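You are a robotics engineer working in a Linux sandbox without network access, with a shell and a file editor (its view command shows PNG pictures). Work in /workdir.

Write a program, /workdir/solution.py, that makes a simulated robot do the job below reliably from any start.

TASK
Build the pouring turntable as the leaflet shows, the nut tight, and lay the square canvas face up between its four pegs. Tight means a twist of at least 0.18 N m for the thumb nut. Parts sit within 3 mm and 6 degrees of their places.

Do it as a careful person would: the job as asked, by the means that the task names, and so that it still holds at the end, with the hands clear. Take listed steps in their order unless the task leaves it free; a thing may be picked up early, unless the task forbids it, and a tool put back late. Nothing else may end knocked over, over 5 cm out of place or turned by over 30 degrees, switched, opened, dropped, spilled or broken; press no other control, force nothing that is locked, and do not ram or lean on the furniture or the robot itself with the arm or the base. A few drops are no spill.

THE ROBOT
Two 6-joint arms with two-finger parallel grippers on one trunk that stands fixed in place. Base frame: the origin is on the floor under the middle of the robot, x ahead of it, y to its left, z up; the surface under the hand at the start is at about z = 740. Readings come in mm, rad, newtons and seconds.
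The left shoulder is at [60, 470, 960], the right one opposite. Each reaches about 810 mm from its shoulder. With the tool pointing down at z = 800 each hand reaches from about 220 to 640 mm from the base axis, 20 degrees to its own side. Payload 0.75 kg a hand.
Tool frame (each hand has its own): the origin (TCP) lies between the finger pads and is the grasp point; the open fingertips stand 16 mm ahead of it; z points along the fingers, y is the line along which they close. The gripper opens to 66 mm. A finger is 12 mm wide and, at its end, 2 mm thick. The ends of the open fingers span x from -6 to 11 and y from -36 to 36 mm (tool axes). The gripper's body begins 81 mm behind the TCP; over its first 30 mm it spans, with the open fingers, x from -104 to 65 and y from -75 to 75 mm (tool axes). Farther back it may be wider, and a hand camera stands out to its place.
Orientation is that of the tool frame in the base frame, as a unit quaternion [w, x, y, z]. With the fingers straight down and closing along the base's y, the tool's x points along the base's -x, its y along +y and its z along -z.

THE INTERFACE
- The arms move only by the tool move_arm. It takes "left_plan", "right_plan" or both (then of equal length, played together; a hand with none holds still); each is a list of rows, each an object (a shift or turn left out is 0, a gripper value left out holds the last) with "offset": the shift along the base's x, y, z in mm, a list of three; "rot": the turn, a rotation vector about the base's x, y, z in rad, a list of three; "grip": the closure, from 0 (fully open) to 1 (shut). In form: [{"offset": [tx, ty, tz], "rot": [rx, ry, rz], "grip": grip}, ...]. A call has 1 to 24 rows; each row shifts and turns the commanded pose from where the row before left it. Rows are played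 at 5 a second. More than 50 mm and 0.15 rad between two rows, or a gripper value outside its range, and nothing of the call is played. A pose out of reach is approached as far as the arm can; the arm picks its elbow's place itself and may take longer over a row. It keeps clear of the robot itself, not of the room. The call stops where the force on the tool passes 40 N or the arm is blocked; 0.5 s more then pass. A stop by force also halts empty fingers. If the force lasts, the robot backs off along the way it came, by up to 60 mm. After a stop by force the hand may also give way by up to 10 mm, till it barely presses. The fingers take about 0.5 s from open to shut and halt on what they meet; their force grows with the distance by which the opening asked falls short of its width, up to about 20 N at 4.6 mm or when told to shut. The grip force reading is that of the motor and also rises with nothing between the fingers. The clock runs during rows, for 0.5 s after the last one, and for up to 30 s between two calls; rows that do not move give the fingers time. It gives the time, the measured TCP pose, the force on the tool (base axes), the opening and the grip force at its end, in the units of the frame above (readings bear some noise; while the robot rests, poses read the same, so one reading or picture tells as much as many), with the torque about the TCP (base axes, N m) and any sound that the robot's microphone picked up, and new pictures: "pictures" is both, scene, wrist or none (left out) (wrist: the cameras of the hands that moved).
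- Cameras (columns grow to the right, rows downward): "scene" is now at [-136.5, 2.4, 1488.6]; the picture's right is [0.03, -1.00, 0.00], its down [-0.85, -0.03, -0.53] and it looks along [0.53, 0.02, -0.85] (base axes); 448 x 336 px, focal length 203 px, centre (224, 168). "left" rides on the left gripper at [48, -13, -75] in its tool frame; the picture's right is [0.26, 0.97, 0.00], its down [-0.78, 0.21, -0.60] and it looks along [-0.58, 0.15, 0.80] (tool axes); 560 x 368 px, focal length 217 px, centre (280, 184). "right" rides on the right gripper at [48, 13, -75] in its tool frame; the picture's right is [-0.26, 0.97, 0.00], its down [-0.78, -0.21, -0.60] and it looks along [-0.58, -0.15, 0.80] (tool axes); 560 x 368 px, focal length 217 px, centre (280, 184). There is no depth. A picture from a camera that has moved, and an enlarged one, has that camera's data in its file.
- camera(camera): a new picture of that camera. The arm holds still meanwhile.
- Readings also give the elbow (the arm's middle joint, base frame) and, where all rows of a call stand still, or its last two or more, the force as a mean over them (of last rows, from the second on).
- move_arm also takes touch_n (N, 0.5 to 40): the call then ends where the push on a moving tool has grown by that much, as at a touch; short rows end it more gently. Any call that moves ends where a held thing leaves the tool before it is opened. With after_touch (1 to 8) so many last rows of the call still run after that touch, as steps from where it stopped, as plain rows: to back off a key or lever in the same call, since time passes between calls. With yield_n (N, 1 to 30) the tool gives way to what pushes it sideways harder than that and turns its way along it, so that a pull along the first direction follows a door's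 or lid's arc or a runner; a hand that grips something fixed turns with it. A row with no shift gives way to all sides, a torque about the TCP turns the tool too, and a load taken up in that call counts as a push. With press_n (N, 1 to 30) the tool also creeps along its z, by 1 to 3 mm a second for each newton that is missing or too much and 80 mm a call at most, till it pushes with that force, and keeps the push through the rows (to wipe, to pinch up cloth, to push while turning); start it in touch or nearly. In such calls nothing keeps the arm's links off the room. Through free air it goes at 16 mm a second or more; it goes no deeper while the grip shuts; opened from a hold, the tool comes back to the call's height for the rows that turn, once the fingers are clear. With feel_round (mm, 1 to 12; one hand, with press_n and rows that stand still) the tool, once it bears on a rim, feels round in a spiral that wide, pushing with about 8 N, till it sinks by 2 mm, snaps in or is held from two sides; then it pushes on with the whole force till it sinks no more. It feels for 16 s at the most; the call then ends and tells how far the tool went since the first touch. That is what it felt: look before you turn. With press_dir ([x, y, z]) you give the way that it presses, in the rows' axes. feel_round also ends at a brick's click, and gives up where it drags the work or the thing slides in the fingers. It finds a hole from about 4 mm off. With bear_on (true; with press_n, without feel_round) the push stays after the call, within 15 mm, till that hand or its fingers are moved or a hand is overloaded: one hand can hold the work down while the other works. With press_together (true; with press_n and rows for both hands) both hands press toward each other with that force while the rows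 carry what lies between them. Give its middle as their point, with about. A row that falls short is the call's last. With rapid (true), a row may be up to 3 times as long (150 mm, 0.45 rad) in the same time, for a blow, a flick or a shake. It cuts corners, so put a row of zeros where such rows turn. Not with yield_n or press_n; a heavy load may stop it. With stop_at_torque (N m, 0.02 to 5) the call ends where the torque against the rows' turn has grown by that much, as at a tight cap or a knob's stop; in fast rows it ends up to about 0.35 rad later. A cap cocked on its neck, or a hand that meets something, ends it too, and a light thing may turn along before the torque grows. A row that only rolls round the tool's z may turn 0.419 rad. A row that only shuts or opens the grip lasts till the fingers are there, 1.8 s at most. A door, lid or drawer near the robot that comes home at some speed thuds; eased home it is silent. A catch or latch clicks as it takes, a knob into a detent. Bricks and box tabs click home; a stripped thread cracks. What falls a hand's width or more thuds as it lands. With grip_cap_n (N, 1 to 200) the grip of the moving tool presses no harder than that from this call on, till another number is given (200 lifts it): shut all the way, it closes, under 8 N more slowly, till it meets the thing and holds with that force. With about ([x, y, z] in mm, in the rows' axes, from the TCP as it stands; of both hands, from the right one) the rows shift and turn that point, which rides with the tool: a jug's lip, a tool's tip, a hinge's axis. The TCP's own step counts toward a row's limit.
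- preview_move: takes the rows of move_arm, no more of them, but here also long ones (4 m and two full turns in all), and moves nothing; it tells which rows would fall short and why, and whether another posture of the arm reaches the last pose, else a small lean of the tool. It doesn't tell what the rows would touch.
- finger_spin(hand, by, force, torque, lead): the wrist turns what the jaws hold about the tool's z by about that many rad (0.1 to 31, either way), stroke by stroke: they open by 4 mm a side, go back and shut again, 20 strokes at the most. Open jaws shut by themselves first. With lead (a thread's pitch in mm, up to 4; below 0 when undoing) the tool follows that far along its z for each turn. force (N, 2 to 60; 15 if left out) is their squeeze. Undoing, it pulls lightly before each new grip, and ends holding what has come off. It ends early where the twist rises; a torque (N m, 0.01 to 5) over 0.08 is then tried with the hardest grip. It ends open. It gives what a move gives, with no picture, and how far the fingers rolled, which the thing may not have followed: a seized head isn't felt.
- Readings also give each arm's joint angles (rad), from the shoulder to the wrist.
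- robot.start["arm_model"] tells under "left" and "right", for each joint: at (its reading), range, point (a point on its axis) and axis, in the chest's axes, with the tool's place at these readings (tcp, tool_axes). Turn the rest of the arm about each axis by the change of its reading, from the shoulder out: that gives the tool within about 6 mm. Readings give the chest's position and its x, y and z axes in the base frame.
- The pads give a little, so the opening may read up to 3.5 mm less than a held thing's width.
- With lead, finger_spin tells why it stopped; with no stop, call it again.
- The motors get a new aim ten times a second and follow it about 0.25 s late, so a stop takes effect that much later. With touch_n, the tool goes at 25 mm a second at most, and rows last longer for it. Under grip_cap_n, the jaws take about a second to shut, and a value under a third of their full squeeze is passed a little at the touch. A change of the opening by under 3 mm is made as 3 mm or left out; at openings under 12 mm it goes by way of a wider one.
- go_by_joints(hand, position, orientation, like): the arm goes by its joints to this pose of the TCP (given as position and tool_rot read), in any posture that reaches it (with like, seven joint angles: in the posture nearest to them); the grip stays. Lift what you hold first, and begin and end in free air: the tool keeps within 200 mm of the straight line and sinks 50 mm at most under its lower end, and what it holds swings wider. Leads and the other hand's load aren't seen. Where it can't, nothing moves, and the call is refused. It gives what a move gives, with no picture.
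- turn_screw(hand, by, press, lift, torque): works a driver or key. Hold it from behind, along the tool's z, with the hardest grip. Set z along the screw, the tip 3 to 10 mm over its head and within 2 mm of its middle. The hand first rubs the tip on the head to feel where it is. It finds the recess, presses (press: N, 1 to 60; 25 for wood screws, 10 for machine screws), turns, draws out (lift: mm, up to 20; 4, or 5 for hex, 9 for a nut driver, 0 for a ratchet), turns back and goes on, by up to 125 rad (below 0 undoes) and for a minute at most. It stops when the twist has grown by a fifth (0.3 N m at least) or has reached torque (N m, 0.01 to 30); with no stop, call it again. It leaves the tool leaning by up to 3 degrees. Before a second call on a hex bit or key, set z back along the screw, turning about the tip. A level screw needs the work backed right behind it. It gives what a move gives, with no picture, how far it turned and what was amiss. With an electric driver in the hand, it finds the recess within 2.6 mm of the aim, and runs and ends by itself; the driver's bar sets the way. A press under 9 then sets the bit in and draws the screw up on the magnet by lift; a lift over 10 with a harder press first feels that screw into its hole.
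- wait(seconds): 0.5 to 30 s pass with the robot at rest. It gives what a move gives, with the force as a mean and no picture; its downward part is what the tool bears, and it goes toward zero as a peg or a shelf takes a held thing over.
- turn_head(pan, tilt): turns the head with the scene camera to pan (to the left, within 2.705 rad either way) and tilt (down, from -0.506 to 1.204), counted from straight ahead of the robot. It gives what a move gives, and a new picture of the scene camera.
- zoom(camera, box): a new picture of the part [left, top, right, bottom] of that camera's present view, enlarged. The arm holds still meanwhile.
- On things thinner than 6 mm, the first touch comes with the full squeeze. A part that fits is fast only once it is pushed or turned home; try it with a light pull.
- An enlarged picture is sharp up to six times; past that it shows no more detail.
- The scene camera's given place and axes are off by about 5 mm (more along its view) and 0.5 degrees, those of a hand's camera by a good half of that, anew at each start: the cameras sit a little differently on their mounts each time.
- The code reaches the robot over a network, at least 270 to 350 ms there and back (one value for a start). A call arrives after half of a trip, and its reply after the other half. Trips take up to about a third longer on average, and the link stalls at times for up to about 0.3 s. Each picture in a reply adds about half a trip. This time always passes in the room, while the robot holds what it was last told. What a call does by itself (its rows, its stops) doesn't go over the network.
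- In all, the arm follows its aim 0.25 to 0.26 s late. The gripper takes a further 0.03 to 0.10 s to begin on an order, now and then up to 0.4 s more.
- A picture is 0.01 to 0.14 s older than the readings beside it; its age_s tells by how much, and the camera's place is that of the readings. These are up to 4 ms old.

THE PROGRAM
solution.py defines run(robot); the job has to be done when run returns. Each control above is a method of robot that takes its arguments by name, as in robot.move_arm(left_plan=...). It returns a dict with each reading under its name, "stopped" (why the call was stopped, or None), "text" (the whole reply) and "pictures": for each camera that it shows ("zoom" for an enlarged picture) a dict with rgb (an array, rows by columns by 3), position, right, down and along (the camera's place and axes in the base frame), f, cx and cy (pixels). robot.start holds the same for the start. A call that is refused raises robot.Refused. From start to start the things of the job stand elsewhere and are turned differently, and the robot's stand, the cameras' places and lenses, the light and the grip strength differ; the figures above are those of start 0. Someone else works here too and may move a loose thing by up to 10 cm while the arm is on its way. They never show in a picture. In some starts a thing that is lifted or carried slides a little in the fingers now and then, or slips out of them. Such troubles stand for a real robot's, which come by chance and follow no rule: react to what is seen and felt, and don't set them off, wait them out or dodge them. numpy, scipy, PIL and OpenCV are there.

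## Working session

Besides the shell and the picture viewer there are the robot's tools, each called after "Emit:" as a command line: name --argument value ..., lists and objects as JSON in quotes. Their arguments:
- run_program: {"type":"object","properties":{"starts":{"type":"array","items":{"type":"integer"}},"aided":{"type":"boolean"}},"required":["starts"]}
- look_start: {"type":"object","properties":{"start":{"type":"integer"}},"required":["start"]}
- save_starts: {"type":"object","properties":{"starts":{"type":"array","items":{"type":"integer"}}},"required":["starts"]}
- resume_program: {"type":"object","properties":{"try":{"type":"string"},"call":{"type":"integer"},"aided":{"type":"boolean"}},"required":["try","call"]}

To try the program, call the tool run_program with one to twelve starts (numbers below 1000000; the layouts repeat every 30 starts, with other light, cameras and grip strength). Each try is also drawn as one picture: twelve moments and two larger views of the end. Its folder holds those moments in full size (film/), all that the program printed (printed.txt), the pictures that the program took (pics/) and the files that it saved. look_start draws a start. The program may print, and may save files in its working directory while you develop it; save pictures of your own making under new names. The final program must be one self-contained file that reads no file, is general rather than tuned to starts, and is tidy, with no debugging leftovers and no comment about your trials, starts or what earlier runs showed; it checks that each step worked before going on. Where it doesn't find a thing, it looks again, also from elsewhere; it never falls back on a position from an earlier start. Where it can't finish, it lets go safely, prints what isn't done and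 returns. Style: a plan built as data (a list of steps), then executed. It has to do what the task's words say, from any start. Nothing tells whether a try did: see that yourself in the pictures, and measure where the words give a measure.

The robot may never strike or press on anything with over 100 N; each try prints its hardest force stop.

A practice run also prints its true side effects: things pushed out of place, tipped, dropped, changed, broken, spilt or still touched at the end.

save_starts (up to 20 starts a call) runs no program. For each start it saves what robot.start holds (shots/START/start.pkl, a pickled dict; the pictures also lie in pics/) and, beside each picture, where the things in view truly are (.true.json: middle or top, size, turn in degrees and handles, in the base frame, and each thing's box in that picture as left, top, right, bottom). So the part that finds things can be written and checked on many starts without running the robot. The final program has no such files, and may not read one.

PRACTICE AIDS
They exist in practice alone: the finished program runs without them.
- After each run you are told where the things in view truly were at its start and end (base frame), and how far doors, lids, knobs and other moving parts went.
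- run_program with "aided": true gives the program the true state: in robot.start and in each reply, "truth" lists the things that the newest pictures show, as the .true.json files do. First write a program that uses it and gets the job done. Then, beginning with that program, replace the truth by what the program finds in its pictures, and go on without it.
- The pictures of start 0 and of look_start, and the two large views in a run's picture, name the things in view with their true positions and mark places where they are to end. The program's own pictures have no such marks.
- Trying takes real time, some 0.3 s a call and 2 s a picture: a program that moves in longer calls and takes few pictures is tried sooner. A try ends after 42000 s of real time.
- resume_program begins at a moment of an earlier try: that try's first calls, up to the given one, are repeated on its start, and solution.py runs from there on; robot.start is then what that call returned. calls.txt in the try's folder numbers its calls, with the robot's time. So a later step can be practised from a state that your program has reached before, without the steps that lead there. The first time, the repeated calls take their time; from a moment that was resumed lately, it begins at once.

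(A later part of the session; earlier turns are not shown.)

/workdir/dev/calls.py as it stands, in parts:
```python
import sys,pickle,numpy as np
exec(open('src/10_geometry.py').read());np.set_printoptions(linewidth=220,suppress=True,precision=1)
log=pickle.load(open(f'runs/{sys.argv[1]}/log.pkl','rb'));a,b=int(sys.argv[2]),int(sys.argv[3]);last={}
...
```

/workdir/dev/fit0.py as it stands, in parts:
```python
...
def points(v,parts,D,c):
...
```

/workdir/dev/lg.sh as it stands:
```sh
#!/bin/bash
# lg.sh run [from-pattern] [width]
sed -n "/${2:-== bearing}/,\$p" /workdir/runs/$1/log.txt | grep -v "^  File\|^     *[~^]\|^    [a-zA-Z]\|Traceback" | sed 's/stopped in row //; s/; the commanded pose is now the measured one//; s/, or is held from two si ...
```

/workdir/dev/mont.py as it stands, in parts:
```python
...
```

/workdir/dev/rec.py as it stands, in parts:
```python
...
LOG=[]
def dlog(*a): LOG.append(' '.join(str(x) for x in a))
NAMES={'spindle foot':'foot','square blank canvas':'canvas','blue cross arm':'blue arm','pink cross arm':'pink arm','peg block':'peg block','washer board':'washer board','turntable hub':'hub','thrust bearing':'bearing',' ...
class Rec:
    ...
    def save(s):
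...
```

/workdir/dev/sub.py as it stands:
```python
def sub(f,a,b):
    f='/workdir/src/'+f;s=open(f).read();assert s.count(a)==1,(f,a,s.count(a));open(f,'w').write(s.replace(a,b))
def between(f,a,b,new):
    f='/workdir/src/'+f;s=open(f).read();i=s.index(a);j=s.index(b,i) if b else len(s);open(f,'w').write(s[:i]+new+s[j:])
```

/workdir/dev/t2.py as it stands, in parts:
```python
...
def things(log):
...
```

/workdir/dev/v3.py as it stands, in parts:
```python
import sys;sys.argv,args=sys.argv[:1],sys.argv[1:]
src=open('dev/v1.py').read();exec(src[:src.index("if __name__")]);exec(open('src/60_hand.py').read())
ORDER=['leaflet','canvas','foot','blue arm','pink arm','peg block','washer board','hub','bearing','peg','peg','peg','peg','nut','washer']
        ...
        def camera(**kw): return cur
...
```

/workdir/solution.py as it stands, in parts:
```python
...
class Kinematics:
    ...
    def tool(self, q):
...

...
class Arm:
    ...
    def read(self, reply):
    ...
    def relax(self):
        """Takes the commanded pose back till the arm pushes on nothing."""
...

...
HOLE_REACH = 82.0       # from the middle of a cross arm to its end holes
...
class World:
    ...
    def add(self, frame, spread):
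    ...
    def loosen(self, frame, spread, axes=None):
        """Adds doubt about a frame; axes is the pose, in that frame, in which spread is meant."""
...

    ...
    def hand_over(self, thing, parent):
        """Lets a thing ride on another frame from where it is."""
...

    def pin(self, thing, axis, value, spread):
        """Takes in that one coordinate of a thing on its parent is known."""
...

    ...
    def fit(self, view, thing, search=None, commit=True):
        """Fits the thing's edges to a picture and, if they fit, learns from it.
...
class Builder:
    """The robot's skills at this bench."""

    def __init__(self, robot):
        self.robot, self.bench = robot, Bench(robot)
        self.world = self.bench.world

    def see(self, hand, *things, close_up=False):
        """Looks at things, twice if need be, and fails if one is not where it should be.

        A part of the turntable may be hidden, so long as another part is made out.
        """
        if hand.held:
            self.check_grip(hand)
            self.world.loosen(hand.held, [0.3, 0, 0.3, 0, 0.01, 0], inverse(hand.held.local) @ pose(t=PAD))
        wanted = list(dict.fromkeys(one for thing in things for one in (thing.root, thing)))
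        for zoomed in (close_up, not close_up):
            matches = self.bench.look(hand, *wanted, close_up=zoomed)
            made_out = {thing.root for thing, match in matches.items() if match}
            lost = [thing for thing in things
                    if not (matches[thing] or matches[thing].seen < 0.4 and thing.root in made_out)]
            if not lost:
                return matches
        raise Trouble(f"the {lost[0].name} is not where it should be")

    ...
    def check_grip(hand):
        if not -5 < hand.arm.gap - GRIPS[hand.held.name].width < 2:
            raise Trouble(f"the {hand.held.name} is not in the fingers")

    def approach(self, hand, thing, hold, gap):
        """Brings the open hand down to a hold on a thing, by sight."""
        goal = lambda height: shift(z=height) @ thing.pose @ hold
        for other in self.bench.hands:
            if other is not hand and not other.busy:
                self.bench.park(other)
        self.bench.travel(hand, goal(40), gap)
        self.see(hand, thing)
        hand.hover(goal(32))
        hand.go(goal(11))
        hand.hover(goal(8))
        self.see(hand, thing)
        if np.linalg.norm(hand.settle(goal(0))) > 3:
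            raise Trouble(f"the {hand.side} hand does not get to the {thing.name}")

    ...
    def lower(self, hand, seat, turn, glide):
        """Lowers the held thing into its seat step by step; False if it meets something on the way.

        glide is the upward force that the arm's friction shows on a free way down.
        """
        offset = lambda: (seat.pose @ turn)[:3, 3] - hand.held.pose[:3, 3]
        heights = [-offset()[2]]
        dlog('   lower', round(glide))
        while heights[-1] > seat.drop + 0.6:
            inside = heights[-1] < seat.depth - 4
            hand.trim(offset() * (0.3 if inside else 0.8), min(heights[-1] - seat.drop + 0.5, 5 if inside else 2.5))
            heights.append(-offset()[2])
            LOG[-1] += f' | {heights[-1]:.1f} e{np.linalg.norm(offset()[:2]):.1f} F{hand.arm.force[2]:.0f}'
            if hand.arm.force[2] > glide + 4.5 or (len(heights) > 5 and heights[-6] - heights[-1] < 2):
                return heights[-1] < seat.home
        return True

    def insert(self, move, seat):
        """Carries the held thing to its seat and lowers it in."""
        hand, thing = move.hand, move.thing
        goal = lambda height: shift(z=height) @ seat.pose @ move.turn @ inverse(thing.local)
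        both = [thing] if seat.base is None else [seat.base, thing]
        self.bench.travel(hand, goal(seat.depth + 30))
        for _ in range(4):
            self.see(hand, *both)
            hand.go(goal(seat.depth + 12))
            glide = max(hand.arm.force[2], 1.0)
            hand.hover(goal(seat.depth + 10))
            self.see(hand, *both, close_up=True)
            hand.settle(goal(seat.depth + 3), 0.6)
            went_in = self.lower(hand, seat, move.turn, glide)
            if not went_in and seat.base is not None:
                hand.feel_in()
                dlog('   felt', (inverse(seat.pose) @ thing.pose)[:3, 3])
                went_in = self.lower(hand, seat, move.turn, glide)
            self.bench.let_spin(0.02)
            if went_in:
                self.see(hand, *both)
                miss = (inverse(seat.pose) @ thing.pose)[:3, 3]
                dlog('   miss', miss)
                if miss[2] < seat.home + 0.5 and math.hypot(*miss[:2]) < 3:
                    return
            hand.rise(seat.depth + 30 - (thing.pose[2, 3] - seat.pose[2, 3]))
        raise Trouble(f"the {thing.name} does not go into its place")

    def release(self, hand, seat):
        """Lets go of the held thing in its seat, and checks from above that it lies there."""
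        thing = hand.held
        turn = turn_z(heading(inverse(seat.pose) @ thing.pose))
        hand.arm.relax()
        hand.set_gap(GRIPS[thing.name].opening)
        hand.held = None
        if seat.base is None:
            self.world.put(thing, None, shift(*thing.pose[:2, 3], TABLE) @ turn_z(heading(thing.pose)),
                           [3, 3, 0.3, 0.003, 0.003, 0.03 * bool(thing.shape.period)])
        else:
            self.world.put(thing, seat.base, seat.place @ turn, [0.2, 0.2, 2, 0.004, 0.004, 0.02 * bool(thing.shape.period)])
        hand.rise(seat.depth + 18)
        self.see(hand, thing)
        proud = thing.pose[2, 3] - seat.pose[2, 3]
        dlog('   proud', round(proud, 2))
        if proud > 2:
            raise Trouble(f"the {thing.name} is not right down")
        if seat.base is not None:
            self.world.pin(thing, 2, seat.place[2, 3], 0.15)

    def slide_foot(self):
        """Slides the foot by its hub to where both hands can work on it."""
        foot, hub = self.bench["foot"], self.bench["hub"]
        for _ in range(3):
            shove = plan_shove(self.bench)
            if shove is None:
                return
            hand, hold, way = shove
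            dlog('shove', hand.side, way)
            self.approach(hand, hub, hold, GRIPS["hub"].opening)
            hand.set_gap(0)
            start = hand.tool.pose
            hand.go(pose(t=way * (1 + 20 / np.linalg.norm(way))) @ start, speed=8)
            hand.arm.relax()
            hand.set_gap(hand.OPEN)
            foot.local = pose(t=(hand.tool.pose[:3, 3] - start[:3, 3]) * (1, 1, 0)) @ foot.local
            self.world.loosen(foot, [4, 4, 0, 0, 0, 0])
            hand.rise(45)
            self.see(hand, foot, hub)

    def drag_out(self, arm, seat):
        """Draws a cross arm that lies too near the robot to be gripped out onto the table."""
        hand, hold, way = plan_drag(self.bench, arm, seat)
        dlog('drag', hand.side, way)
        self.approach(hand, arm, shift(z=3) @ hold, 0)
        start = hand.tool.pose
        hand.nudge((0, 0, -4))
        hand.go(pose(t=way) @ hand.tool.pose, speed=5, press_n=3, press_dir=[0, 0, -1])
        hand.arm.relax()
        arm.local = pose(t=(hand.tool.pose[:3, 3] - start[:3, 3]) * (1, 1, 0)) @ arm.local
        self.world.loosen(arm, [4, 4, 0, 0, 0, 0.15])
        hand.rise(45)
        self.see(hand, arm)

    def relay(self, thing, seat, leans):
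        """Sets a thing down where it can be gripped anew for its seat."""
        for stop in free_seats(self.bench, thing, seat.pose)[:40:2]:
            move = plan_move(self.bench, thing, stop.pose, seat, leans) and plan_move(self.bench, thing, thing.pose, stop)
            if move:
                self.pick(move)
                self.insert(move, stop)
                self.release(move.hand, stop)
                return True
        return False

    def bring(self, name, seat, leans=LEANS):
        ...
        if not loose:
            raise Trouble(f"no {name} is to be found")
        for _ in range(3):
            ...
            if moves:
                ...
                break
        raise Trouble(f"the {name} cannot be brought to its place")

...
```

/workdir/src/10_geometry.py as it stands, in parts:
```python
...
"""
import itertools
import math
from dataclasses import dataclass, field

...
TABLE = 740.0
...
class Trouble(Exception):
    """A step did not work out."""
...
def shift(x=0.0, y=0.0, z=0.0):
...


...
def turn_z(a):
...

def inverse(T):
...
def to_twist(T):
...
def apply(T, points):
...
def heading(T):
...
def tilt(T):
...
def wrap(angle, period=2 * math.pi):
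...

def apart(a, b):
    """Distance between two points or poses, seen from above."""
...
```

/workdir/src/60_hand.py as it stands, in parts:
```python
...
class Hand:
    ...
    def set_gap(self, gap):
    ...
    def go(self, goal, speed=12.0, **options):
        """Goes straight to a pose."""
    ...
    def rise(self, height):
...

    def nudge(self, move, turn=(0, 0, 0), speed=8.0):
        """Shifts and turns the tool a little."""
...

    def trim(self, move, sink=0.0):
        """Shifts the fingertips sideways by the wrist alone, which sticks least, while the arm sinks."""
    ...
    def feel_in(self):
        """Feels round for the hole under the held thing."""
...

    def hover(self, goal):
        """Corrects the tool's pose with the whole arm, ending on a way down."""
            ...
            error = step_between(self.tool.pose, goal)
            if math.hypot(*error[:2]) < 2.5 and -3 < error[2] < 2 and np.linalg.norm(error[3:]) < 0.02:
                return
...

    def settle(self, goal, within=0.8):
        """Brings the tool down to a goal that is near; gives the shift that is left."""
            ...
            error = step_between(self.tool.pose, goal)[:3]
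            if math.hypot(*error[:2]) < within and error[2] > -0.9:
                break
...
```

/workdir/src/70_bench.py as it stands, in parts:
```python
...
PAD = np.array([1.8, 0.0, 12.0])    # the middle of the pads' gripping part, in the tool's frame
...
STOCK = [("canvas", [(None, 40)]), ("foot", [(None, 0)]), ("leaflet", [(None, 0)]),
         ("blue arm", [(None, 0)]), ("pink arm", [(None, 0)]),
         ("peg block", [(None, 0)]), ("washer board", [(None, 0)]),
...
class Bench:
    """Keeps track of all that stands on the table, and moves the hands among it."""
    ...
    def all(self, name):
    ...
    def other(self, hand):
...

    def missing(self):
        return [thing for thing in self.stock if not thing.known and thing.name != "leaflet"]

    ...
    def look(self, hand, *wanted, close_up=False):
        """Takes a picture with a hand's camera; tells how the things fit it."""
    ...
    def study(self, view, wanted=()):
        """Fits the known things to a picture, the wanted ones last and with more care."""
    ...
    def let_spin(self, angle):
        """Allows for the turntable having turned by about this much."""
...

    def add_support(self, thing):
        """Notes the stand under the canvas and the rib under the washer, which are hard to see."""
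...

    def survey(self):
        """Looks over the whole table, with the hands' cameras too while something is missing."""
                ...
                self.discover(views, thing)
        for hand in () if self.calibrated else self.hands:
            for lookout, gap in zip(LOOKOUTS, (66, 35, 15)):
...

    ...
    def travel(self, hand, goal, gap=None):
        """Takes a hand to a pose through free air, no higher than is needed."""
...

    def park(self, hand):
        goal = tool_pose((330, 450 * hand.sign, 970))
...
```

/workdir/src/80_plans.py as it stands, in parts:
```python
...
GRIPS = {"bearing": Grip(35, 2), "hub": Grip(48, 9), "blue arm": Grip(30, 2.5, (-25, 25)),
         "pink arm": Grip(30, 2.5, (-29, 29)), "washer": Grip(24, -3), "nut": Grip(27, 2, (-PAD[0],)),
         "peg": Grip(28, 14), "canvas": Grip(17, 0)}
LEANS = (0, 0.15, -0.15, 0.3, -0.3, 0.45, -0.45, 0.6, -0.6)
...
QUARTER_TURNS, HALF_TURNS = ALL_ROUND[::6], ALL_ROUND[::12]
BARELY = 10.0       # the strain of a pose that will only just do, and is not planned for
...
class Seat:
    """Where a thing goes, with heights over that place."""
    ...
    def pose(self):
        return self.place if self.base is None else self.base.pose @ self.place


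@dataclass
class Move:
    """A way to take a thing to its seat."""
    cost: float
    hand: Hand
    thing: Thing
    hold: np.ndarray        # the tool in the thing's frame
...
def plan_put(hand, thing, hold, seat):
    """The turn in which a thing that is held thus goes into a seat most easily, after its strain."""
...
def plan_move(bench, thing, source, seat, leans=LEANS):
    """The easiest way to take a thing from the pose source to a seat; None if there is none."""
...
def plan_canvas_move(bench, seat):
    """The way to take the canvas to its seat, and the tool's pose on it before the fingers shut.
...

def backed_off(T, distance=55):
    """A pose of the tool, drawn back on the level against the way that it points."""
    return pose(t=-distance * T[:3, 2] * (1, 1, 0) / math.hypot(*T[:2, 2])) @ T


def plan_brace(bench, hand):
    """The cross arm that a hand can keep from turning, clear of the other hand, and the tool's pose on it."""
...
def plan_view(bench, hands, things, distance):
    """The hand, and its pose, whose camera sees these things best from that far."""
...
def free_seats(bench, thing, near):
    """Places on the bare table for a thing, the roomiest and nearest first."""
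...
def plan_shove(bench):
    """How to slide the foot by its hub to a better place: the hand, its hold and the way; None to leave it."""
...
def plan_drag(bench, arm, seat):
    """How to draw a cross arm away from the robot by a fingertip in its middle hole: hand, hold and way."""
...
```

```bash
cd /workdir && cat > src/85_skills.py <<'EOF'
# ---------------------------------------------------------------- working

NUT_TORQUE, NUT_LEAD, NUT_THREAD = 0.3, 1.25, 7.0       # N m; mm a turn; mm from the stud's top to the seat
UPRIGHT = (0,)


class Builder:
    """The robot's skills at this bench."""

    def __init__(self, robot):
        self.robot, self.bench = robot, Bench(robot)
        self.world = self.bench.world

    # ------------------------------------------------------------ checking

    def see(self, hand, *things, close_up=False):
        """Looks at things, twice if need be, and fails if one is not where it should be.

        A part of the turntable may be hidden, so long as another part is made out.
        """
        for holder in self.bench.hands:
            if holder.held in things:
                self.check_grip(holder)
                self.world.loosen(holder.held, [0.3, 0, 0.3, 0.003, 0.01, 0.003], inverse(holder.held.local) @ pose(t=PAD))
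        wanted = list(dict.fromkeys(one for thing in things for one in (thing.root, thing)))
        for zoomed in (close_up, not close_up):
            matches = self.bench.look(hand, *wanted, close_up=zoomed)
            made_out = {thing.root for thing, match in matches.items() if match}
            lost = [thing for thing in things
                    if not (matches[thing] or matches[thing].seen < 0.4 and thing.root in made_out)]
            if not lost:
                return
        for thing in lost:
            if thing.parent is None or (thing.name == "peg" and thing.root is not thing):
                self.bench.forget(thing)
        raise Trouble(f"the {lost[0].name} is not where it should be")

    @staticmethod
    def grips(hand):
        return -5 < hand.arm.gap - GRIPS[hand.held.name].width < 2

    def check_grip(self, hand):
        if not self.grips(hand):
            raise Trouble(f"the {hand.held.name} is not in the fingers")

    def watch(self, things, distance, hands):
        """Brings the best of these hands to where its camera sees the things."""
        hand, where = plan_view(self.bench, hands, things, distance)
        self.bench.make_way(hand)
        self.bench.travel(hand, where, hand.OPEN)
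        return hand

    def find_in_seat(self, name, seat):
        """After a mishap: how high a part that was lost, or was let go there, stands in its seat; else None."""
        thing = self.bench.occupant(seat) or next((thing for thing in self.bench.all(name) if not thing.known), None)
        if thing is None or any(hand.held for hand in self.bench.hands):
            return None
        spread = [0.3, 0.3, 2.5, 0.01, 0.01, 0.05 * bool(thing.shape.period)]
        guesses = [seat.place @ shift(z=z) @ turn_z(yaw) for z in np.arange(0, seat.depth + 2, 5)
                   for yaw in (np.arange(0, thing.shape.period, 0.1) if thing.shape.period else [0])]
        self.world.put(thing, seat.base, guesses[0], spread)
        try:
            hand = self.watch([thing], 110 + thing.shape.radius, self.bench.hands)
        finally:
            self.bench.forget(thing)
        self.see(hand, seat.base)
        scores = []
        for guess in guesses:
            self.world.put(thing, seat.base, guess, spread)
            match = self.world.fit(self.bench.view, thing, spread, commit=False)
            scores.append(match.score * bool(match))
        dlog('   in seat?', name, round(max(scores), 2))
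        if max(scores) < 0.5:
            self.bench.forget(thing)
            return None
        self.world.put(thing, seat.base, guesses[np.argmax(scores)], spread)
        self.world.fit(self.bench.view, thing, spread)
        return seat.miss(thing)[2]

    # ------------------------------------------------------------ taking and putting

    def approach(self, hand, thing, hold, gap):
        """Brings the open hand down to a hold on a thing, by sight."""
        goal = lambda height: shift(z=height) @ thing.pose @ hold
        self.bench.make_way(hand)
        self.bench.travel(hand, goal(40), gap)
        self.see(hand, thing)
        hand.hover(goal(32))
        hand.go(goal(11))
        hand.hover(goal(8))
        self.see(hand, thing)
        left = hand.settle(goal(0))
        if math.hypot(*left[:2]) > 3 or left[2] < -2.5:
            raise Trouble(f"the {hand.side} hand does not get to the {thing.name}")

    def pick(self, move):
        hand, thing = move.hand, move.thing
        self.approach(hand, thing, move.hold, GRIPS[thing.name].opening)
        off = apply(inverse(hand.tool.pose), apply(thing.pose @ move.hold, PAD)) - PAD
        self.grasp(move, shift(off[0], 0, off[2]), [0.8, 0.25, 0.6, 0.01, 0.03, 0.01])

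    def grasp(self, move, off, spread):
        """Shuts the fingers on a thing and lifts it."""
        hand, thing = move.hand, move.thing
        hand.set_gap(0)
        hand.held = thing
        if not self.grips(hand):
            hand.set_gap(max(hand.arm.gap + 10, GRIPS[thing.name].opening))
            hand.held = None
            raise Trouble(f"the {thing.name} is not between the fingers")
        self.world.put(thing, hand.tool, off @ inverse(move.hold), spread, move.hold @ pose(t=PAD))
        hand.rise(35)
        self.check_grip(hand)

    def aim(self, hand, seat):
        """Gives the tool's pose, as a function of the height at which the held thing is over its seat."""
        thing = hand.held
        cost, turn = plan_put(hand, thing, inverse(thing.local), seat)
        if math.isinf(cost):
            raise Trouble(f"the {thing.name} cannot be put down as it is held")
        return lambda height: shift(z=height) @ seat.pose @ turn @ inverse(thing.local)

    def lower(self, hand, seat, glide):
        """Lowers the held thing into its seat step by step; False if it meets something on the way.

        glide is the upward force that the arm's friction shows on a free way down.
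        """
        offset = lambda: seat.pose[:3, 3] - hand.held.pose[:3, 3]
        heights = [-offset()[2]]
        dlog('   lower', round(glide))
        while heights[-1] > seat.drop + 0.6:
            inside = heights[-1] < seat.depth - 4
            hand.trim(offset() * (0.3 if inside else 0.8), min(heights[-1] - seat.drop + 0.5, 5 if inside else 2.5))
            heights.append(-offset()[2])
            LOG[-1] += f' | {heights[-1]:.1f} e{np.linalg.norm(offset()[:2]):.1f} F{hand.arm.force[2]:.0f}'
            if hand.arm.force[2] > glide + 4.5 or (len(heights) > 5 and heights[-6] - heights[-1] < 2):
                return heights[-1] < seat.home
        return True

    def insert(self, hand, seat):
        """Carries the held thing to its seat and lowers it in."""
        thing, goal = hand.held, self.aim(hand, seat)
        both = [thing] if seat.base is None else [seat.base, thing]
        self.bench.make_way(hand)
        self.bench.travel(hand, goal(seat.depth + 30))
        for _ in range(4):
            self.see(hand, *both)
            hand.go(goal(seat.depth + 12))
            glide = max(hand.arm.force[2], 1.0)
            hand.hover(goal(seat.depth + 10))
            self.see(hand, *both, close_up=True)
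            hand.settle(goal(seat.depth + 3), 0.6)
            went_in = self.lower(hand, seat, glide)
            if not went_in and seat.base is not None:
                hand.feel_in()
                dlog('   felt', seat.miss(thing))
                went_in = self.lower(hand, seat, glide)
            self.bench.let_spin(0.02)
            if went_in:
                self.see(hand, *both)
                miss = seat.miss(thing)
                dlog('   miss', miss)
                if miss[2] < seat.home + 0.5 and math.hypot(*miss[:2]) < 3:
                    return
            hand.rise(seat.depth + 30 - seat.miss(thing)[2])
        raise Trouble(f"the {thing.name} does not go into its place")

    def let_go(self, hand, seat):
        """Opens the fingers, and takes the held thing to be in its seat."""
        thing = hand.held
        keyed = bool(thing.shape.period)
        hand.arm.relax()
        hand.set_gap(GRIPS[thing.name].opening)
        hand.held = None
        if seat.base is None:
            self.world.put(thing, None, shift(*thing.pose[:2, 3], seat.place[2, 3]) @ turn_z(keyed * heading(thing.pose)),
                           [3, 3, 0.3, 0.003, 0.003, 0.03 * keyed])
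        else:
            self.world.put(thing, seat.base, seat.place @ turn_z(keyed * heading(inverse(seat.pose) @ thing.pose)),
                           [0.2, 0.2, 2, 0.004, 0.004, 0.02 * keyed])

    def check_seated(self, hand, thing, seat):
        self.see(hand, thing)
        dlog('   proud', seat.miss(thing))
        if seat.miss(thing)[2] > 2:
            raise Trouble(f"the {thing.name} is not right down")
        if seat.base is not None:
            self.world.pin(thing, 2, seat.place[2, 3], 0.15)

    def put(self, hand, seat):
        """Puts the held thing into its seat, and checks from above that it lies there."""
        thing = hand.held
        self.insert(hand, seat)
        self.let_go(hand, seat)
        hand.rise(seat.depth + 18)
        self.check_seated(hand, thing, seat)

    def take(self, name, seat, leans=LEANS):
        """Takes up a loose thing of this name so that it can go into its seat; gives the hand."""
        for hand in self.bench.hands:
            if hand.held:
                return hand
        for _ in range(3):
            loose = [thing for thing in self.bench.all(name) if thing.known and thing.parent is None]
            if not loose:
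                raise Trouble(f"no {name} is to be found")
            moves = [move for thing in loose if (move := plan_move(self.bench, thing, thing.pose, seat, leans))]
            if moves:
                move = min(moves, key=lambda move: move.cost)
                dlog('move', name, move.hand.side, round(move.cost, 2), 'lean', round(math.pi - tilt(move.hold), 2))
                self.pick(move)
                return move.hand
            if loose[0].shape.period and loose[0].pose[0, 3] < 280:
                self.drag_out(loose[0], seat)
            elif not self.relay(loose[0], seat, leans):
                break
        raise Trouble(f"the {name} cannot be brought to its place")

    def drag_out(self, arm, seat):
        """Draws a cross arm that lies too near the robot to be gripped out onto the table."""
        hand, hold, way = plan_drag(self.bench, arm, seat)
        dlog('drag', hand.side, way)
        self.approach(hand, arm, shift(z=3) @ hold, 0)
        start = hand.tool.pose
        hand.nudge((0, 0, -4))
        hand.go(pose(t=way) @ hand.tool.pose, speed=5, press_n=3, press_dir=[0, 0, -1])
        hand.arm.relax()
        arm.local = pose(t=(hand.tool.pose[:3, 3] - start[:3, 3]) * (1, 1, 0)) @ arm.local
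        self.world.loosen(arm, [4, 4, 0, 0, 0, 0.15])
        hand.rise(45)
        self.see(hand, arm)

    def relay(self, thing, seat, leans):
        """Sets a thing down where it can be gripped anew for its seat."""
        for stop in free_seats(self.bench, thing, seat.pose)[:40:2]:
            move = plan_move(self.bench, thing, stop.pose, seat, leans) and plan_move(self.bench, thing, thing.pose, stop)
            if move:
                dlog('relay', move.hand.side, stop.pose[:2, 3])
                self.pick(move)
                self.put(move.hand, stop)
                return True
        return False

    # ------------------------------------------------------------ the steps' skills

    def find_parts(self):
        self.bench.survey()
        if not self.bench["foot"].known:
            raise Trouble("no foot is to be found")

    def mount(self, name, seat):
        height = self.find_in_seat(name, seat)
        if height is not None:
            thing = self.bench.occupant(seat)
            if height < 2 and (not thing.shape.period or seat.twist(thing) < 0.07):
                return
            self.world.hand_over(thing, None)
        self.put(self.take(name, seat), seat)

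    def slide_foot(self):
        """Slides the foot by its hub to where both hands can work on it."""
        foot, hub = self.bench["foot"], self.bench["hub"]
        for _ in range(3):
            shove = plan_shove(self.bench)
            if shove is None:
                return
            hand, hold, way = shove
            dlog('shove', hand.side, way)
            self.approach(hand, hub, hold, GRIPS["hub"].opening)
            start = hand.tool.pose
            try:
                hand.set_gap(0)
                hand.go(pose(t=way * (1 + 20 / np.linalg.norm(way))) @ start, speed=8)
            finally:
                hand.arm.relax()
                hand.set_gap(hand.OPEN)
                foot.local = pose(t=(hand.tool.pose[:3, 3] - start[:3, 3]) * (1, 1, 0)) @ foot.local
                self.world.loosen(foot, [4, 4, 0, 0, 0, 0])
            hand.rise(45)
            self.see(hand, foot, hub)

    def screw_on(self, name, seat):
        """Sets the nut on the stud and spins it tight, while the other hand keeps the turntable still."""
        nut = self.bench[name]
        hand = self.take(name, seat, UPRIGHT)
        self.insert(hand, Seat(seat.base, seat.place @ shift(z=NUT_THREAD - 1), 3, 2.5, -1))
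        hand.gripper.makes_way = False
        helper = self.bench.other(hand)
        if BRACE:
            arm, hold = plan_brace(self.bench, helper)
            self.approach(helper, arm, hold, GRIPS[arm.name].opening)
            helper.set_gap(GRIPS[arm.name].width + 8)
        dlog(tr('nut', 'hub', 'blue arm'), hand.tool.pose[:3, 3], hand.arm.force)
        for k in range(4):
            r = self.robot.finger_spin(hand=hand.side, by=6.3 if k < 2 else 20, force=15, torque=NUT_TORQUE, lead=NUT_LEAD)
            hand.arm.read(r)
            dlog(r['text'][:400].split('clock')[0]); self.robot.camera(camera=hand.side)
            dlog(tr('nut', 'hub', 'blue arm'), hand.tool.pose[:3, 3], hand.arm.force, hand.arm.q, hand.arm.gap)
        self.let_go(hand, seat)
        self.bench.let_spin(0.1 if BRACE else 1)
        hand.gripper.makes_way = True
        if BRACE:
            helper.arm.relax()
            helper.set_gap(GRIPS[arm.name].opening)
            helper.rise(40)
            self.bench.park(helper)
        hand.rise(30)
        self.check_seated(hand, nut, seat)

    def take_canvas(self, seat):
        """Slips a hand over the canvas's edge and lifts it, with the other hand ready to watch its seat."""
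        canvas = self.bench["canvas"]
        move, start = plan_canvas_move(self.bench, seat)
        hand = move.hand
        dlog('canvas', hand.side, round(move.cost, 2), start[:3, 3], start[:3, 2])
        self.bench.travel(hand, shift(z=25) @ backed_off(canvas.pose @ start), hand.OPEN)
        self.see(hand, canvas)
        hand.hover(backed_off(canvas.pose @ start, 45))
        self.see(hand, canvas)
        hand.go(canvas.pose @ start)
        hand.hover(canvas.pose @ start)
        self.grasp(move, np.eye(4), [3, 0.5, 4, 0.04, 0.06, 0.04])
        return hand

    def lay_canvas(self, name, seat):
        """Lowers the canvas between the pegs, as seen by both hands' cameras, and draws the hand out from under it."""
        canvas, pegs = self.bench[name], self.bench.all("peg")
        hand = next((hand for hand in self.bench.hands if hand.held), None) or plan_canvas_move(self.bench, seat)[0].hand
        watcher = self.watch(pegs, 250, [self.bench.other(hand)])
        watcher.gripper.makes_way = False
        self.see(watcher, seat.base, *pegs, close_up=True)
        if not hand.held:
            hand = self.take_canvas(seat)
        goal = self.aim(hand, seat)
        self.bench.travel(hand, goal(seat.depth + 25))
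        for height in (seat.depth + 20, seat.depth + 6, seat.depth + 4, 8, 2):
            self.see(watcher, seat.base, canvas, close_up=True)
            self.see(hand, seat.base, canvas)
            dlog('   canvas', seat.miss(canvas), to_twist(inverse(seat.pose @ inverse(inverse(goal(0)) @ seat.pose @ canvas.local)))[:0], round(tilt(canvas.pose), 3), round(seat.twist(canvas), 3), hand.arm.force, tr('canvas'))
            hand.hover(goal(height), 1.5)
        hand.nudge((0, 0, -3))
        self.see(watcher, seat.base, canvas, close_up=True)
        dlog('   canvas', seat.miss(canvas), round(tilt(canvas.pose), 3), round(seat.twist(canvas), 3), hand.arm.force, tr('canvas'))
        self.let_go(hand, seat)
        self.world.loosen(canvas, [1, 1, 0, 0.01, 0.01, 0.02])
        hand.go(backed_off(hand.tool.pose, 50))
        self.bench.park(hand)
        self.check_seated(watcher, canvas, seat)
        dlog('   canvas', seat.miss(canvas), round(tilt(canvas.pose), 3), round(seat.twist(canvas), 3), tr('canvas'))
        watcher.gripper.makes_way = True
        self.bench.park(watcher)

    # ------------------------------------------------------------ after a mishap

    def set_down(self, hand):
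        """Puts whatever a hand holds on the bare table, or the canvas on its stand, by touch."""
        thing = hand.held
        stops = [Seat(None, self.bench.stand.pose @ shift(z=40), turns=QUARTER_TURNS)] if thing.name == "canvas" else \
            free_seats(self.bench, thing, hand.tool.pose)
        stop = next((stop for stop in stops if plan_put(hand, thing, inverse(thing.local), stop)[0] < BARELY), None)
        if stop is None:
            raise Trouble(f"there is no place to put the {thing.name} down")
        goal = self.aim(hand, stop)
        self.bench.travel(hand, goal(50))
        hand.go(goal(30))
        self.lower(hand, stop, max(hand.arm.force[2], 1.0))
        self.let_go(hand, stop)
        hand.withdraw()
        self.bench.forget(thing)

    def clear_hands(self, empty):
        """Takes both hands out of the work; with empty, they put down what they hold."""
        for hand in self.bench.hands:
            hand.arm.relax()
            if hand.held and hand.arm.gap < 3:
                self.bench.forget(hand.held)
                hand.held = None
            hand.withdraw()
            hand.gripper.makes_way = True
        for hand in self.bench.hands:
            if hand.held and (empty or not self.grips(hand)):
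                self.bench.make_way(hand)
                self.set_down(hand)
        for hand in self.bench.hands:
            self.bench.park(hand)
EOF
cat > src/90_plan.py <<'EOF'


# ---------------------------------------------------------------- the job

@dataclass
class Step:
    """One step of the job; if it places a part, with the part that bears it and its seat there."""
    what: str
    skill: object
    part: str = ""
    base: str = ""
    seat: Seat = None

    def seat_on(self, bench):
        return replace(self.seat, base=bench[self.base])

    def carry_out(self, builder):
        self.skill(builder, *((self.part, self.seat_on(builder.bench)) if self.part else ()))

    def holds(self, bench):
        return not self.part or bench.occupant(self.seat_on(bench)) is not None


PLAN = [
    Step("find the parts", Builder.find_parts),
    Step("put the thrust bearing on the spindle", Builder.mount, "bearing", "foot",
         Seat(None, shift(z=30), depth=32, home=25)),
    Step("put the hub on the spindle", Builder.mount, "hub", "foot",
         Seat(None, shift(z=41), depth=21, home=14)),
    Step("slide the foot within reach of both hands", Builder.slide_foot),
    Step("put the blue arm on the stud", Builder.mount, "blue arm", "hub",
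         Seat(None, shift(z=28) @ turn_z(0.45), depth=23, home=14, turns=QUARTER_TURNS)),
    Step("put the pink arm across it", Builder.mount, "pink arm", "blue arm",
         Seat(None, turn_z(math.pi / 2), depth=16, home=3.5, turns=HALF_TURNS)),
    Step("put the washer on the stud", Builder.mount, "washer", "hub",
         Seat(None, shift(z=42), depth=9, home=6, drop=4)),
    Step("screw the thumb nut tight", Builder.screw_on, "nut", "hub",
         Seat(None, shift(z=44), depth=NUT_THREAD)),
    *[Step(f"put a peg into the {which} hole of the {arm}", Builder.mount, "peg", arm,
           Seat(None, shift(x, 0, 2), depth=12, home=6))
      for arm in ("blue arm", "pink arm") for which, x in (("first", -HOLE_REACH), ("second", HOLE_REACH))],
    Step("lay the canvas between the pegs", Builder.lay_canvas, "canvas", "blue arm",
         Seat(None, shift(z=26), depth=14, turns=QUARTER_TURNS)),
]
TRIES = 6       # for each step


def run(robot):
    builder, mishaps = Builder(robot), (Trouble, robot.Refused)
    finished, failures, unsure = set(), [0] * len(PLAN), False
    while pending := [n for n, step in enumerate(PLAN) if n not in finished or not step.holds(builder.bench)]:
        n = pending[0]
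        if failures[n] == TRIES:
            with contextlib.suppress(*mishaps):
                builder.clear_hands(empty=True)
            print("Not done:", "; ".join(PLAN[n].what for n in pending))
            return
        try:
            if unsure:
                dlog('== recover')
                builder.clear_hands(empty=failures[n] > 1)
                builder.find_parts()
                unsure = False
            dlog('==', PLAN[n].what, PLAN[n].part)
            finished.discard(n)
            PLAN[n].carry_out(builder)
            finished.add(n)
        except mishaps as mishap:
            dlog('!! TROUBLE', mishap)
            print(f"Trying to {PLAN[n].what}: {mishap}.")
            failures[n] += 1
            unsure = True
    print("The turntable is built and the canvas lies on it.")
EOF
cat > dev/main.py <<'EOF'

def tr(*names):
    t=REC.truth
    if isinstance(t,dict): t=t.get('things',[])
    return ' '.join(f"{NAMES.get(x['name'])}:{np.round(x['centre'],1)} y{x['yaw']:.0f} t{x.get('tilt',0)}" for x in t if NAMES.get(x['name']) in names)
_run=run
BRACE=True
def run(robot):
    import traceback
    robot=Rec(robot);t0=_time.process_time()
    try: _run(robot)
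    except Exception as e:
        dlog(traceback.format_exc());print('CRASH',repr(e))
    finally: print('cpu %.0f'%(_time.process_time()-t0));robot.save()
EOF
cat > /tmp/e.py <<'EOF'
exec(open('/workdir/dev/sub.py').read())
sub('10_geometry.py','import itertools\nimport math\nfrom dataclasses import dataclass, field','import contextlib\nimport itertools\nimport math\nfrom dataclasses import dataclass, field, replace')
sub('80_plans.py','''        return self.place if self.base is None else self.base.pose @ self.place
''','''        return self.place if self.base is None else self.base.pose @ self.place

    def miss(self, thing):
        return apply(inverse(self.pose), thing.pose[:3, 3])

    def twist(self, thing):
        """How far a thing is turned from the nearest of the turns in which it belongs here."""
        return abs(wrap(heading(inverse(self.pose) @ thing.pose), 2 * math.pi / len(self.turns)))
''')
sub('70_bench.py','''    def missing(self):''','''    def occupant(self, seat):
        return next((thing for thing in self.stock if thing.parent is seat.base
                     and apart(thing.local, seat.place) < 10 and thing.name == seat.part), None)

    def forget(self, thing):
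        thing.parent, thing.known = None, False

    def missing(self):''')
sub('70_bench.py','''    def park(self, hand):''','''    def make_way(self, hand):
        if self.other(hand).gripper.makes_way:
            self.park(self.other(hand))

    def park(self, hand):''')
sub('60_hand.py','''    def nudge(self''','''    def withdraw(self):
        """Takes a hand that is down among the things out: up with a load, else back along its fingers."""
        T = self.tool.pose
        if T[2, 3] < TABLE + 150:
            self.go(shift(z=45) @ T if self.held else backed_off(T) if T[2, 2] > -0.6 else T @ shift(z=-50))

    def nudge(self''')
sub('60_hand.py','def hover(self, goal):','def hover(self, goal, within=2.5):')
sub('60_hand.py','if math.hypot(*error[:2]) < 2.5 and','if math.hypot(*error[:2]) < within and')
sub('80_plans.py','''def backed_off(T, distance=55):
    """A pose of the tool, drawn back on the level against the way that it points."""
    return pose(t=-distance * T[:3, 2] * (1, 1, 0) / math.hypot(*T[:2, 2])) @ T


''','')
sub('10_geometry.py','''def apart(a, b):''','''def backed_off(T, distance=55):
    """A pose of the tool, drawn back on the level against the way that it points."""
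    return pose(t=-distance * T[:3, 2] * (1, 1, 0) / math.hypot(*T[:2, 2])) @ T


def apart(a, b):''')
s=open('/workdir/src/70_bench.py').read()
s=s.replace('''    def occupant(self, seat):
        return next((thing for thing in self.stock if thing.parent is seat.base
                     and apart(thing.local, seat.place) < 10 and thing.name == seat.part), None)''','''    def occupant(self, name, seat):
        return next((thing for thing in self.all(name)
                     if thing.parent is seat.base and apart(thing.local, seat.place) < 10), None)''')
open('/workdir/src/70_bench.py','w').write(s)
s=open('/workdir/src/85_skills.py').read()
s=s.replace('self.bench.occupant(seat)','self.bench.occupant(name, seat)').replace(", to_twist(inverse(seat.pose @ inverse(inverse(goal(0)) @ seat.pose @ canvas.local)))[:0]","")
open('/workdir/src/85_skills.py','w').write(s)
sub('90_plan.py','bench.occupant(self.seat_on(bench))','bench.occupant(self.part, self.seat_on(bench))')
# the turntable may have spun
sub('70_bench.py','''        for hand in () if self.calibrated''','''        if self["blue arm"].parent is self["hub"] and not any(study.get(self["blue arm"]) for study in studies):
            self.find_spin(views)
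        for hand in () if self.calibrated''')
sub('70_bench.py','''    def add_support(self''','''    def find_spin(self, views):
        """Finds how far the turntable has turned."""
        arm, search, tries = self["blue arm"], [2, 2, 0, 0, 0, 0.05], []
        before = arm.local
        self.let_spin(0.1)
        for view, angle in itertools.product(views, np.arange(-1.55, 1.6, 0.1)):
            arm.local = before @ turn_z(angle)
            match = self.world.fit(view, arm, search, commit=False)
            tries.append((bool(match) * match.score * math.sqrt(match.seen), view, arm.local))
        merit, view, local = max(tries, key=lambda one: one[0])
        arm.local = local if merit > 0.4 else before
        self.world.fit(view, arm, search)

    def add_support(self''')
EOF
python3 /tmp/e.py; cat > dev/build.sh <<'EOF'
#!/bin/bash
cd /workdir; cat src/*.py dev/rec.py dev/main.py > solution.py; echo "$1" >> solution.py; python3 -c "import solution" && python3 -m pyflakes solution.py 2>/dev/null | head
EOF
chmod +x dev/build.sh; dev/build.sh "BRACE=False"; sed -i 's/== bearing/== put the thrust/' dev/lg.sh
```

```text
(no output)
```

Emit:
run_program --starts '[4]' --aided true

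```text
start 4: the program ran to its end; ended at 883 s after 437 calls; force stops 0; side effects: spin washer on the floor; picture: runs/029_start4/film.png
truly, at the start (base frame, mm): spindle foot middle [299.0, 42.0, 771.0], turned 170.0 degrees; thrust bearing middle [209.0, 186.0, 745.0], turned -177.0 degrees; turntable hub middle [427.0, 100.0, 765.0], turned -170.0 degrees; blue cross arm middle [280.0, -203.0, 747.0], turned -84.0 degrees; steel washer middle [480.0, -96.0, 757.0], turned -86.0 degrees; canvas peg middle [360.0, -123.0, 763.0], turned -94.0 degrees; canvas peg middle [356.0, -178.0, 763.0], turned -94.0 degrees; canvas peg middle [352.0, -233.0, 763.0], turned -94.0 degrees; canvas peg middle [315.0, -346.0, 759.0], turned 127.0 degrees; square blank canvas middle [415.0, 253.0, 788.0], turned -115.0 degrees; thumb nut middle [474.0, -170.0, 753.0], turned 104.0 degrees; washer board middle [482.0, -126.0, 748.0], turned -86.0 degrees; peg block middle [354.0, -205.0, 748.0], turned -94.0 degrees; leaflet middle [676.0, 50.0, 873.0], turned -75.0 degrees
truly, at the end (base frame, mm): spindle foot middle [299.0, 43.0, 771.0], turned 170.0 degrees; turntable hub middle [299.0, 43.0, 806.0], turned -172.0 degrees; blue cross arm middle [298.0, 42.0, 816.0], turned 23.0 degrees; pink cross arm middle [298.0, 42.0, 816.0], turned 113.0 degrees; canvas peg middle [360.0, -123.0, 763.0], turned -94.0 degrees; canvas peg middle [356.0, -178.0, 763.0], turned -94.0 degrees; canvas peg middle [352.0, -233.0, 763.0], turned -94.0 degrees; canvas peg middle [315.0, -346.0, 759.0], turned 127.0 degrees; square blank canvas middle [415.0, 253.0, 788.0], turned -115.0 degrees; thumb nut middle [474.0, -170.0, 753.0], turned 104.0 degrees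; peg block middle [354.0, -205.0, 748.0], turned -94.0 degrees; washer board middle [482.0, -126.0, 748.0], turned -85.0 degrees
Trying to put the washer on the stud: the right hand does not reach there.
Trying to put the washer on the stud: the washer is not in the fingers.
Trying to put the washer on the stud: no washer is to be found.
Trying to put the washer on the stud: no washer is to be found.
Trying to put the washer on the stud: no washer is to be found.
Trying to put the washer on the stud: no washer is to be found.
Not done: put the washer on the stud; screw the thumb nut tight; put a peg into the first hole of the blue arm; put a peg into the second hole of the blue arm; put a peg into the first hole of the pink arm; put a peg into the second hole of the pink arm; lay the canvas between the pegs
cpu 50
```

```bash
cd /workdir && dev/lg.sh 029_start4 "== put the washer" 200 | grep -v "discover\|merit" | head -32
```

```text
== put the washer on the stud washer
move washer right 1.09 lean 0.3
#193 pic38 right: *washer 0.82/0.6(-0.4,-3.3,-0.1)
#199 pic39 right: *washer 0.86/0.6(-0.3,-3.3,-0.1)
#207 pic40 right: *foot! 0.00/0.0(-1.1,-2.9,0.5), *hub 0.54/0.9(-1.1,-4.0,0.8), *washer 0.85/0.7(-0.3,-3.2,0.4)
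#210 pic41 right: *foot! 0.00/0.0(-1.1,-2.9,0.5), *hub! 0.29/1.2(-1.1,-4.0,0.8), *washer 0.82/0.4(-0.2,-4.2,0.9)
   lower 3 | 9.2 e0.2 F3 | 9.2 e0.7 F6 | 8.7 e1.4 F9
#222 STOPPED 1 (right hand): it sank and bears again
   felt [1.12 0.68 6.67]
   lower 3 | 8.1 e3.2 F-2 | 8.2 e3.5 F0 | 7.8 e1.6 F0 | 6.5 e0.5 F0 | 6.4 e0.5 F3
#232 pic42 right: *foot! 0.00/0.0(-0.9,-3.6,0.5), *hub 0.51/0.4(-0.9,-3.7,0.8), *washer 0.57/2.7(-1.6,-4.8,0.4)
#235 pic43 right: *foot! 0.00/0.0(-0.9,-3.7,0.5), *hub 0.54/1.5(-0.9,-3.8,0.7), *washer 0.84/1.4(-1.0,-3.5,-0.1)
   lower 1 | 8.3 e1.3 F3 | 8.0 e0.6 F6
#243 STOPPED 1 (right hand): it sank and bears again
   felt [ 0.24 -0.35  6.54]
   lower 1 | 6.7 e0.4 F2 | 6.7 e1.0 F4 | 6.5 e1.9 F4 | 6.3 e2.0 F7
#250 pic44 right: pink arm 0.81/3.1, *foot! 0.00/0.0(-0.9,-3.7,0.4), *hub 0.73/1.0(-0.9,-3.8,0.7), *washer 0.90/3.7(0.9,-1.2,-7.8)
!! TROUBLE the right hand does not reach there
== recover
#258 pic48 scene: foot 0.63/0.7(-1.0,-3.6,0.4)
#258 pic48 scene: foot 0.59/1.1(-0.8,-3.5,0.4)
#258 pic48 scene: 
== put the washer on the stud washer
!! TROUBLE the washer is not in the fingers
== recover
#269 pic52 scene: foot 0.64/0.7(-0.8,-3.5,0.4)
#269 pic52 scene: foot 0.59/1.0(-0.7,-3.4,0.4)
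#269 pic52 scene: 
#272 pic53 left: 
#274 pic54 left: 
#276 pic55 left: blue arm 0.72/3.1, foot 0.71/0.9(-0.8,-3.4,0.4)
#278 pic56 left: foot 0.63/0.9(-0.8,-3.3,0.4)
```

```bash
cd /workdir && python3 dev/mont.py /tmp/m.png 3 0.8 runs/029_start4/ov0{39,40,41,42,43,44}.jpg; python3 dev/calls.py 029_start4 211 252 | cut -c1-170 | grep -v "camera\|zoom" | awk '{print}' | sed 's/dq \[[^]]*\]//'
```

```text
211 r 1 cmd [ 1.8  0.2 -3.7] [ 1. -9. -2.] got [ 0.9  1.2 -3.4] [ 2. -4.  2.]  F [ -4. -12.   1.] gap 22.9 
212 r 1 cmd [ 0.5  0.1 -3.9] [ 1. -2. -0.] got [ 1.1  1.3 -1.4] [ 3. -6.  2.]  F [-3. -8.  1.] gap 22.9 
213 r 1 cmd [-0.4 -1.  -3.7] [-5.  2. -0.] got [ 1.3  1.9 -0.6] [10. -5. -2.]  F [1. 2. 3.] gap 22.9 
214 r 1 cmd [-1.4 -2.7 -3.9] [-14.   7.  -0.] got [-1.4 -2.2 -3.8] [-13.   6.   2.]  F [ 1. -0.  2.] gap 22.9 
215 r 1 cmd [-0.3 -0.8 -0.2] [-4.  2. -0.] got [-0.6 -1.5 -2. ] [-5.  4. -1.]  F [2. 3. 3.] gap 22.9 
216 r 1 cmd [0.2 0.5 0.2] [ 3. -1.  0.] got [-0.1 -0.2 -0.3] [-2. -1. -0.]  F [-1. -2.  2.] gap 22.9 
217 r 1 cmd [0.3 0.7 0.2] [ 3. -1.  0.] got [ 0.  -0.3 -0.1] [-3.  1. -0.]  F [-3. -8.  2.] gap 22.9 
218 r 1 cmd [0.3 0.9 0.3] [ 5. -2.  0.] got [0.2 0.9 0.2] [ 5. -1.  0.]  F [-0. -4.  2.] gap 22.9 
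219 r 1 cmd [ 0.1  0.2 -2.5] [ 1. -0.  0.] got [-0.1  0.3 -0.4] [0. 0. 0.]  F [-3. -8.  3.] gap 22.9 
220 r 1 cmd [ 0.1 -0.1 -2.5] [-0. -1. -0.] got [0.7 0.3 0. ] [ 3. -1.  1.]  F [ 1. -4.  6.] gap 22.9 
221 r 1 cmd [-0.4 -0.4 -2.7] [-2.  2.  0.] got [ 0.5  0.4 -0.5] [ 5. -4. -3.]  F [ 0. -1.  9.] gap 22.9 
222 r 1 cmd [0 0 0] [0. 0. 0.] got [ 0.3 -0.6 -3.1] [-10.   6.   0.]  F [2. 3. 3.] gap 22.9 stopped in row 1 (right hand): it sank and b
223 r 1 cmd [1.9 3.9 8.4] [18. -9.  1.] got [-0.3 -0.1  0.2] [-3.  1. -1.]  F [-4. -6. -3.] gap 22.9 
224 r 1 cmd [-2.9 -2.4 -6.7] [-13.   6.   3.] got [0.3 0.3 0. ] [ 4. -3.  1.]  F [4. 7. 4.] gap 22.9 
225 r 1 cmd [2.5 3.3 7.9] [14. -7. -0.] got [-0.2  0.3  0.9] [-1.  2.  0.]  F [-2. -7. -3.] gap 22.9 
226 r 1 cmd [-0.9 -0.5 -2.8] [-3.  5.  1.] got [0.8 1.8 1.4] [ 6. -3. -0.]  F [ 2.  2. -2.] gap 22.9 
227 r 1 cmd [-1.5 -2.1 -3.3] [-11.   8.   0.] got [-0.2  0.4  0.1] [ 4.  2. -1.]  F [2. 7. 0.] gap 22.9 
228 r 1 cmd [-1.4 -2.4 -3.3] [-13.   7.  -0.] got [-0.6 -1.8 -0.4] [-7.  3.  3.]  F [-1. -3.  0.] gap 22.9 
229 r 1 cmd [-0.9 -0.9 -2.9] [-5.  5.  0.] got [-0.9 -1.4 -1.2] [-6.  3.  0.]  F [ 0. -2.  0.] gap 22.9 
230 r 1 cmd [-0.2  0.3 -2.4] [2. 1. 0.] got [ 0.  -0.1 -0.1] [0. 0. 0.]  F [-0. -4.  3.] gap 22.9 
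231 r 5 cmd [ 2.4  4.4 50.9] [ 32. -14.   3.] got [-0.7  1.1 29.9] [0. 7. 1.]  F [ 0.  0. -5.] gap 22.9 
233 r 8 cmd [  3.3  -8.  -23. ] [ 313. -179.  -38.] got [  6.9  -4.9 -14.5] [ 324. -189.  -37.]  F [ 6. 10. -4.] gap 22.9 
234 r 3 cmd [ -3.1  -1.1 -16.3] [-19.  11.   4.] got [-1.9 -0.3 -1.8] [11. -7.  7.]  F [2. 1. 4.] gap 22.9 
236 r 1 cmd [-0.9 -1.8 -5.6] [-11.   6.  -0.] got [-1.7 -1.3 -5.6] [-11.   9.  -4.]  F [-0.  2.  3.] gap 22.9 
237 r 1 cmd [ 0.6  0.4 -3.5] [ 3. -3. -1.] got [-1.  -0.1 -4.8] [-2.  6.  3.]  F [-1. -1.  3.] gap 22.9 
238 r 1 cmd [1.4 0.5 0.5] [ 4. -7. -3.] got [ 1.6 -0.2  0.2] [ -3. -11.  -2.]  F [ 1. -0.  2.] gap 22.9 
239 r 1 cmd [ 0.2  0.6 -0.1] [ 4. -1.  0.] got [0.9 1.6 1. ] [10. -6.  1.]  F [2. 1. 4.] gap 22.9 
240 r 1 cmd [-0.4 -0.8 -2.1] [-5.  3.  0.] got [-0.9 -0.9 -3.3] [-3.  6. -2.]  F [-1. -2.  2.] gap 22.9 
241 r 1 cmd [ 0.5  0.8 -1.8] [ 5. -3. -0.] got [-0.5  0.4 -1.6] [-2.  3.  2.]  F [-2. -2.  3.] gap 22.9 
242 r 1 cmd [ 0.9  0.5 -1.8] [ 4. -5. -2.] got [ 1.9  0.7 -0.3] [  8. -10.   0.]  F [ 0. -2.  6.] gap 22.9 
243 r 1 cmd [0 0 0] [0. 0. 0.] got [ 0.3 -1.4 -2. ] [ 45. -20.  -6.]  F [-1.  0.  0.] gap 21.2 stopped in row 1 (right hand): it sank an
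244 r 1 cmd [-1.5  0.1 -0.5] [-2.  2.  1.] got [0.2 0.  0.2] [-1. -1.  4.]  F [3. 4. 0.] gap 21.2 
245 r 1 cmd [-0.2  0.3 -2.4] [1. 1. 1.] got [0.1 0.1 0.1] [ 1. -1. -2.]  F [ 1. -1.  2.] gap 21.2 
246 r 1 cmd [-0.3  0.2 -2.5] [1. 1. 1.] got [0.6 0.7 0. ] [ 4. -2. -2.]  F [ 1. -1.  4.] gap 21.2 
247 r 1 cmd [-0.6 -0.5 -3.1] [-4.  3.  1.] got [-0.7  1.4 -0.2] [7. 3. 3.]  F [-1. -2.  4.] gap 21.2 
248 r 1 cmd [-0.2 -1.5 -3.8] [-9.  3. -2.] got [ 0.5 -0.1 -0.2] [ 1. -2. -0.]  F [-2. -2.  7.] gap 21.2 
249 r 6 cmd [ 2.5  7.6 57.3] [ 43. -17.   5.] got [-1.4 -0.2 31.2] [-7.  8.  0.]  F [-0. -1. -6.] gap 21.2 
251 l 1 cmd [ 1.6 -0.  -0.3] [ 2.  3. -3.] got [ 0.2  0.  -0.2] [0. 0. 0.]  F [-3.  0. -0.] gap 62.9 
252 r 1 cmd [ -1.9  -3.8 -12.4] [-21.  12.  -1.] got [-0.1  0.4  0.5] [ 1. -4. 10.]  F [1. 3. 0.] gap 21.2 
{'left': [0.1, -0.28, 2.1, -0.04, 1.28, 0.08], 'right': [1.12, 0.48, 1.71, -0.1, 0.28, 0.19]}
```

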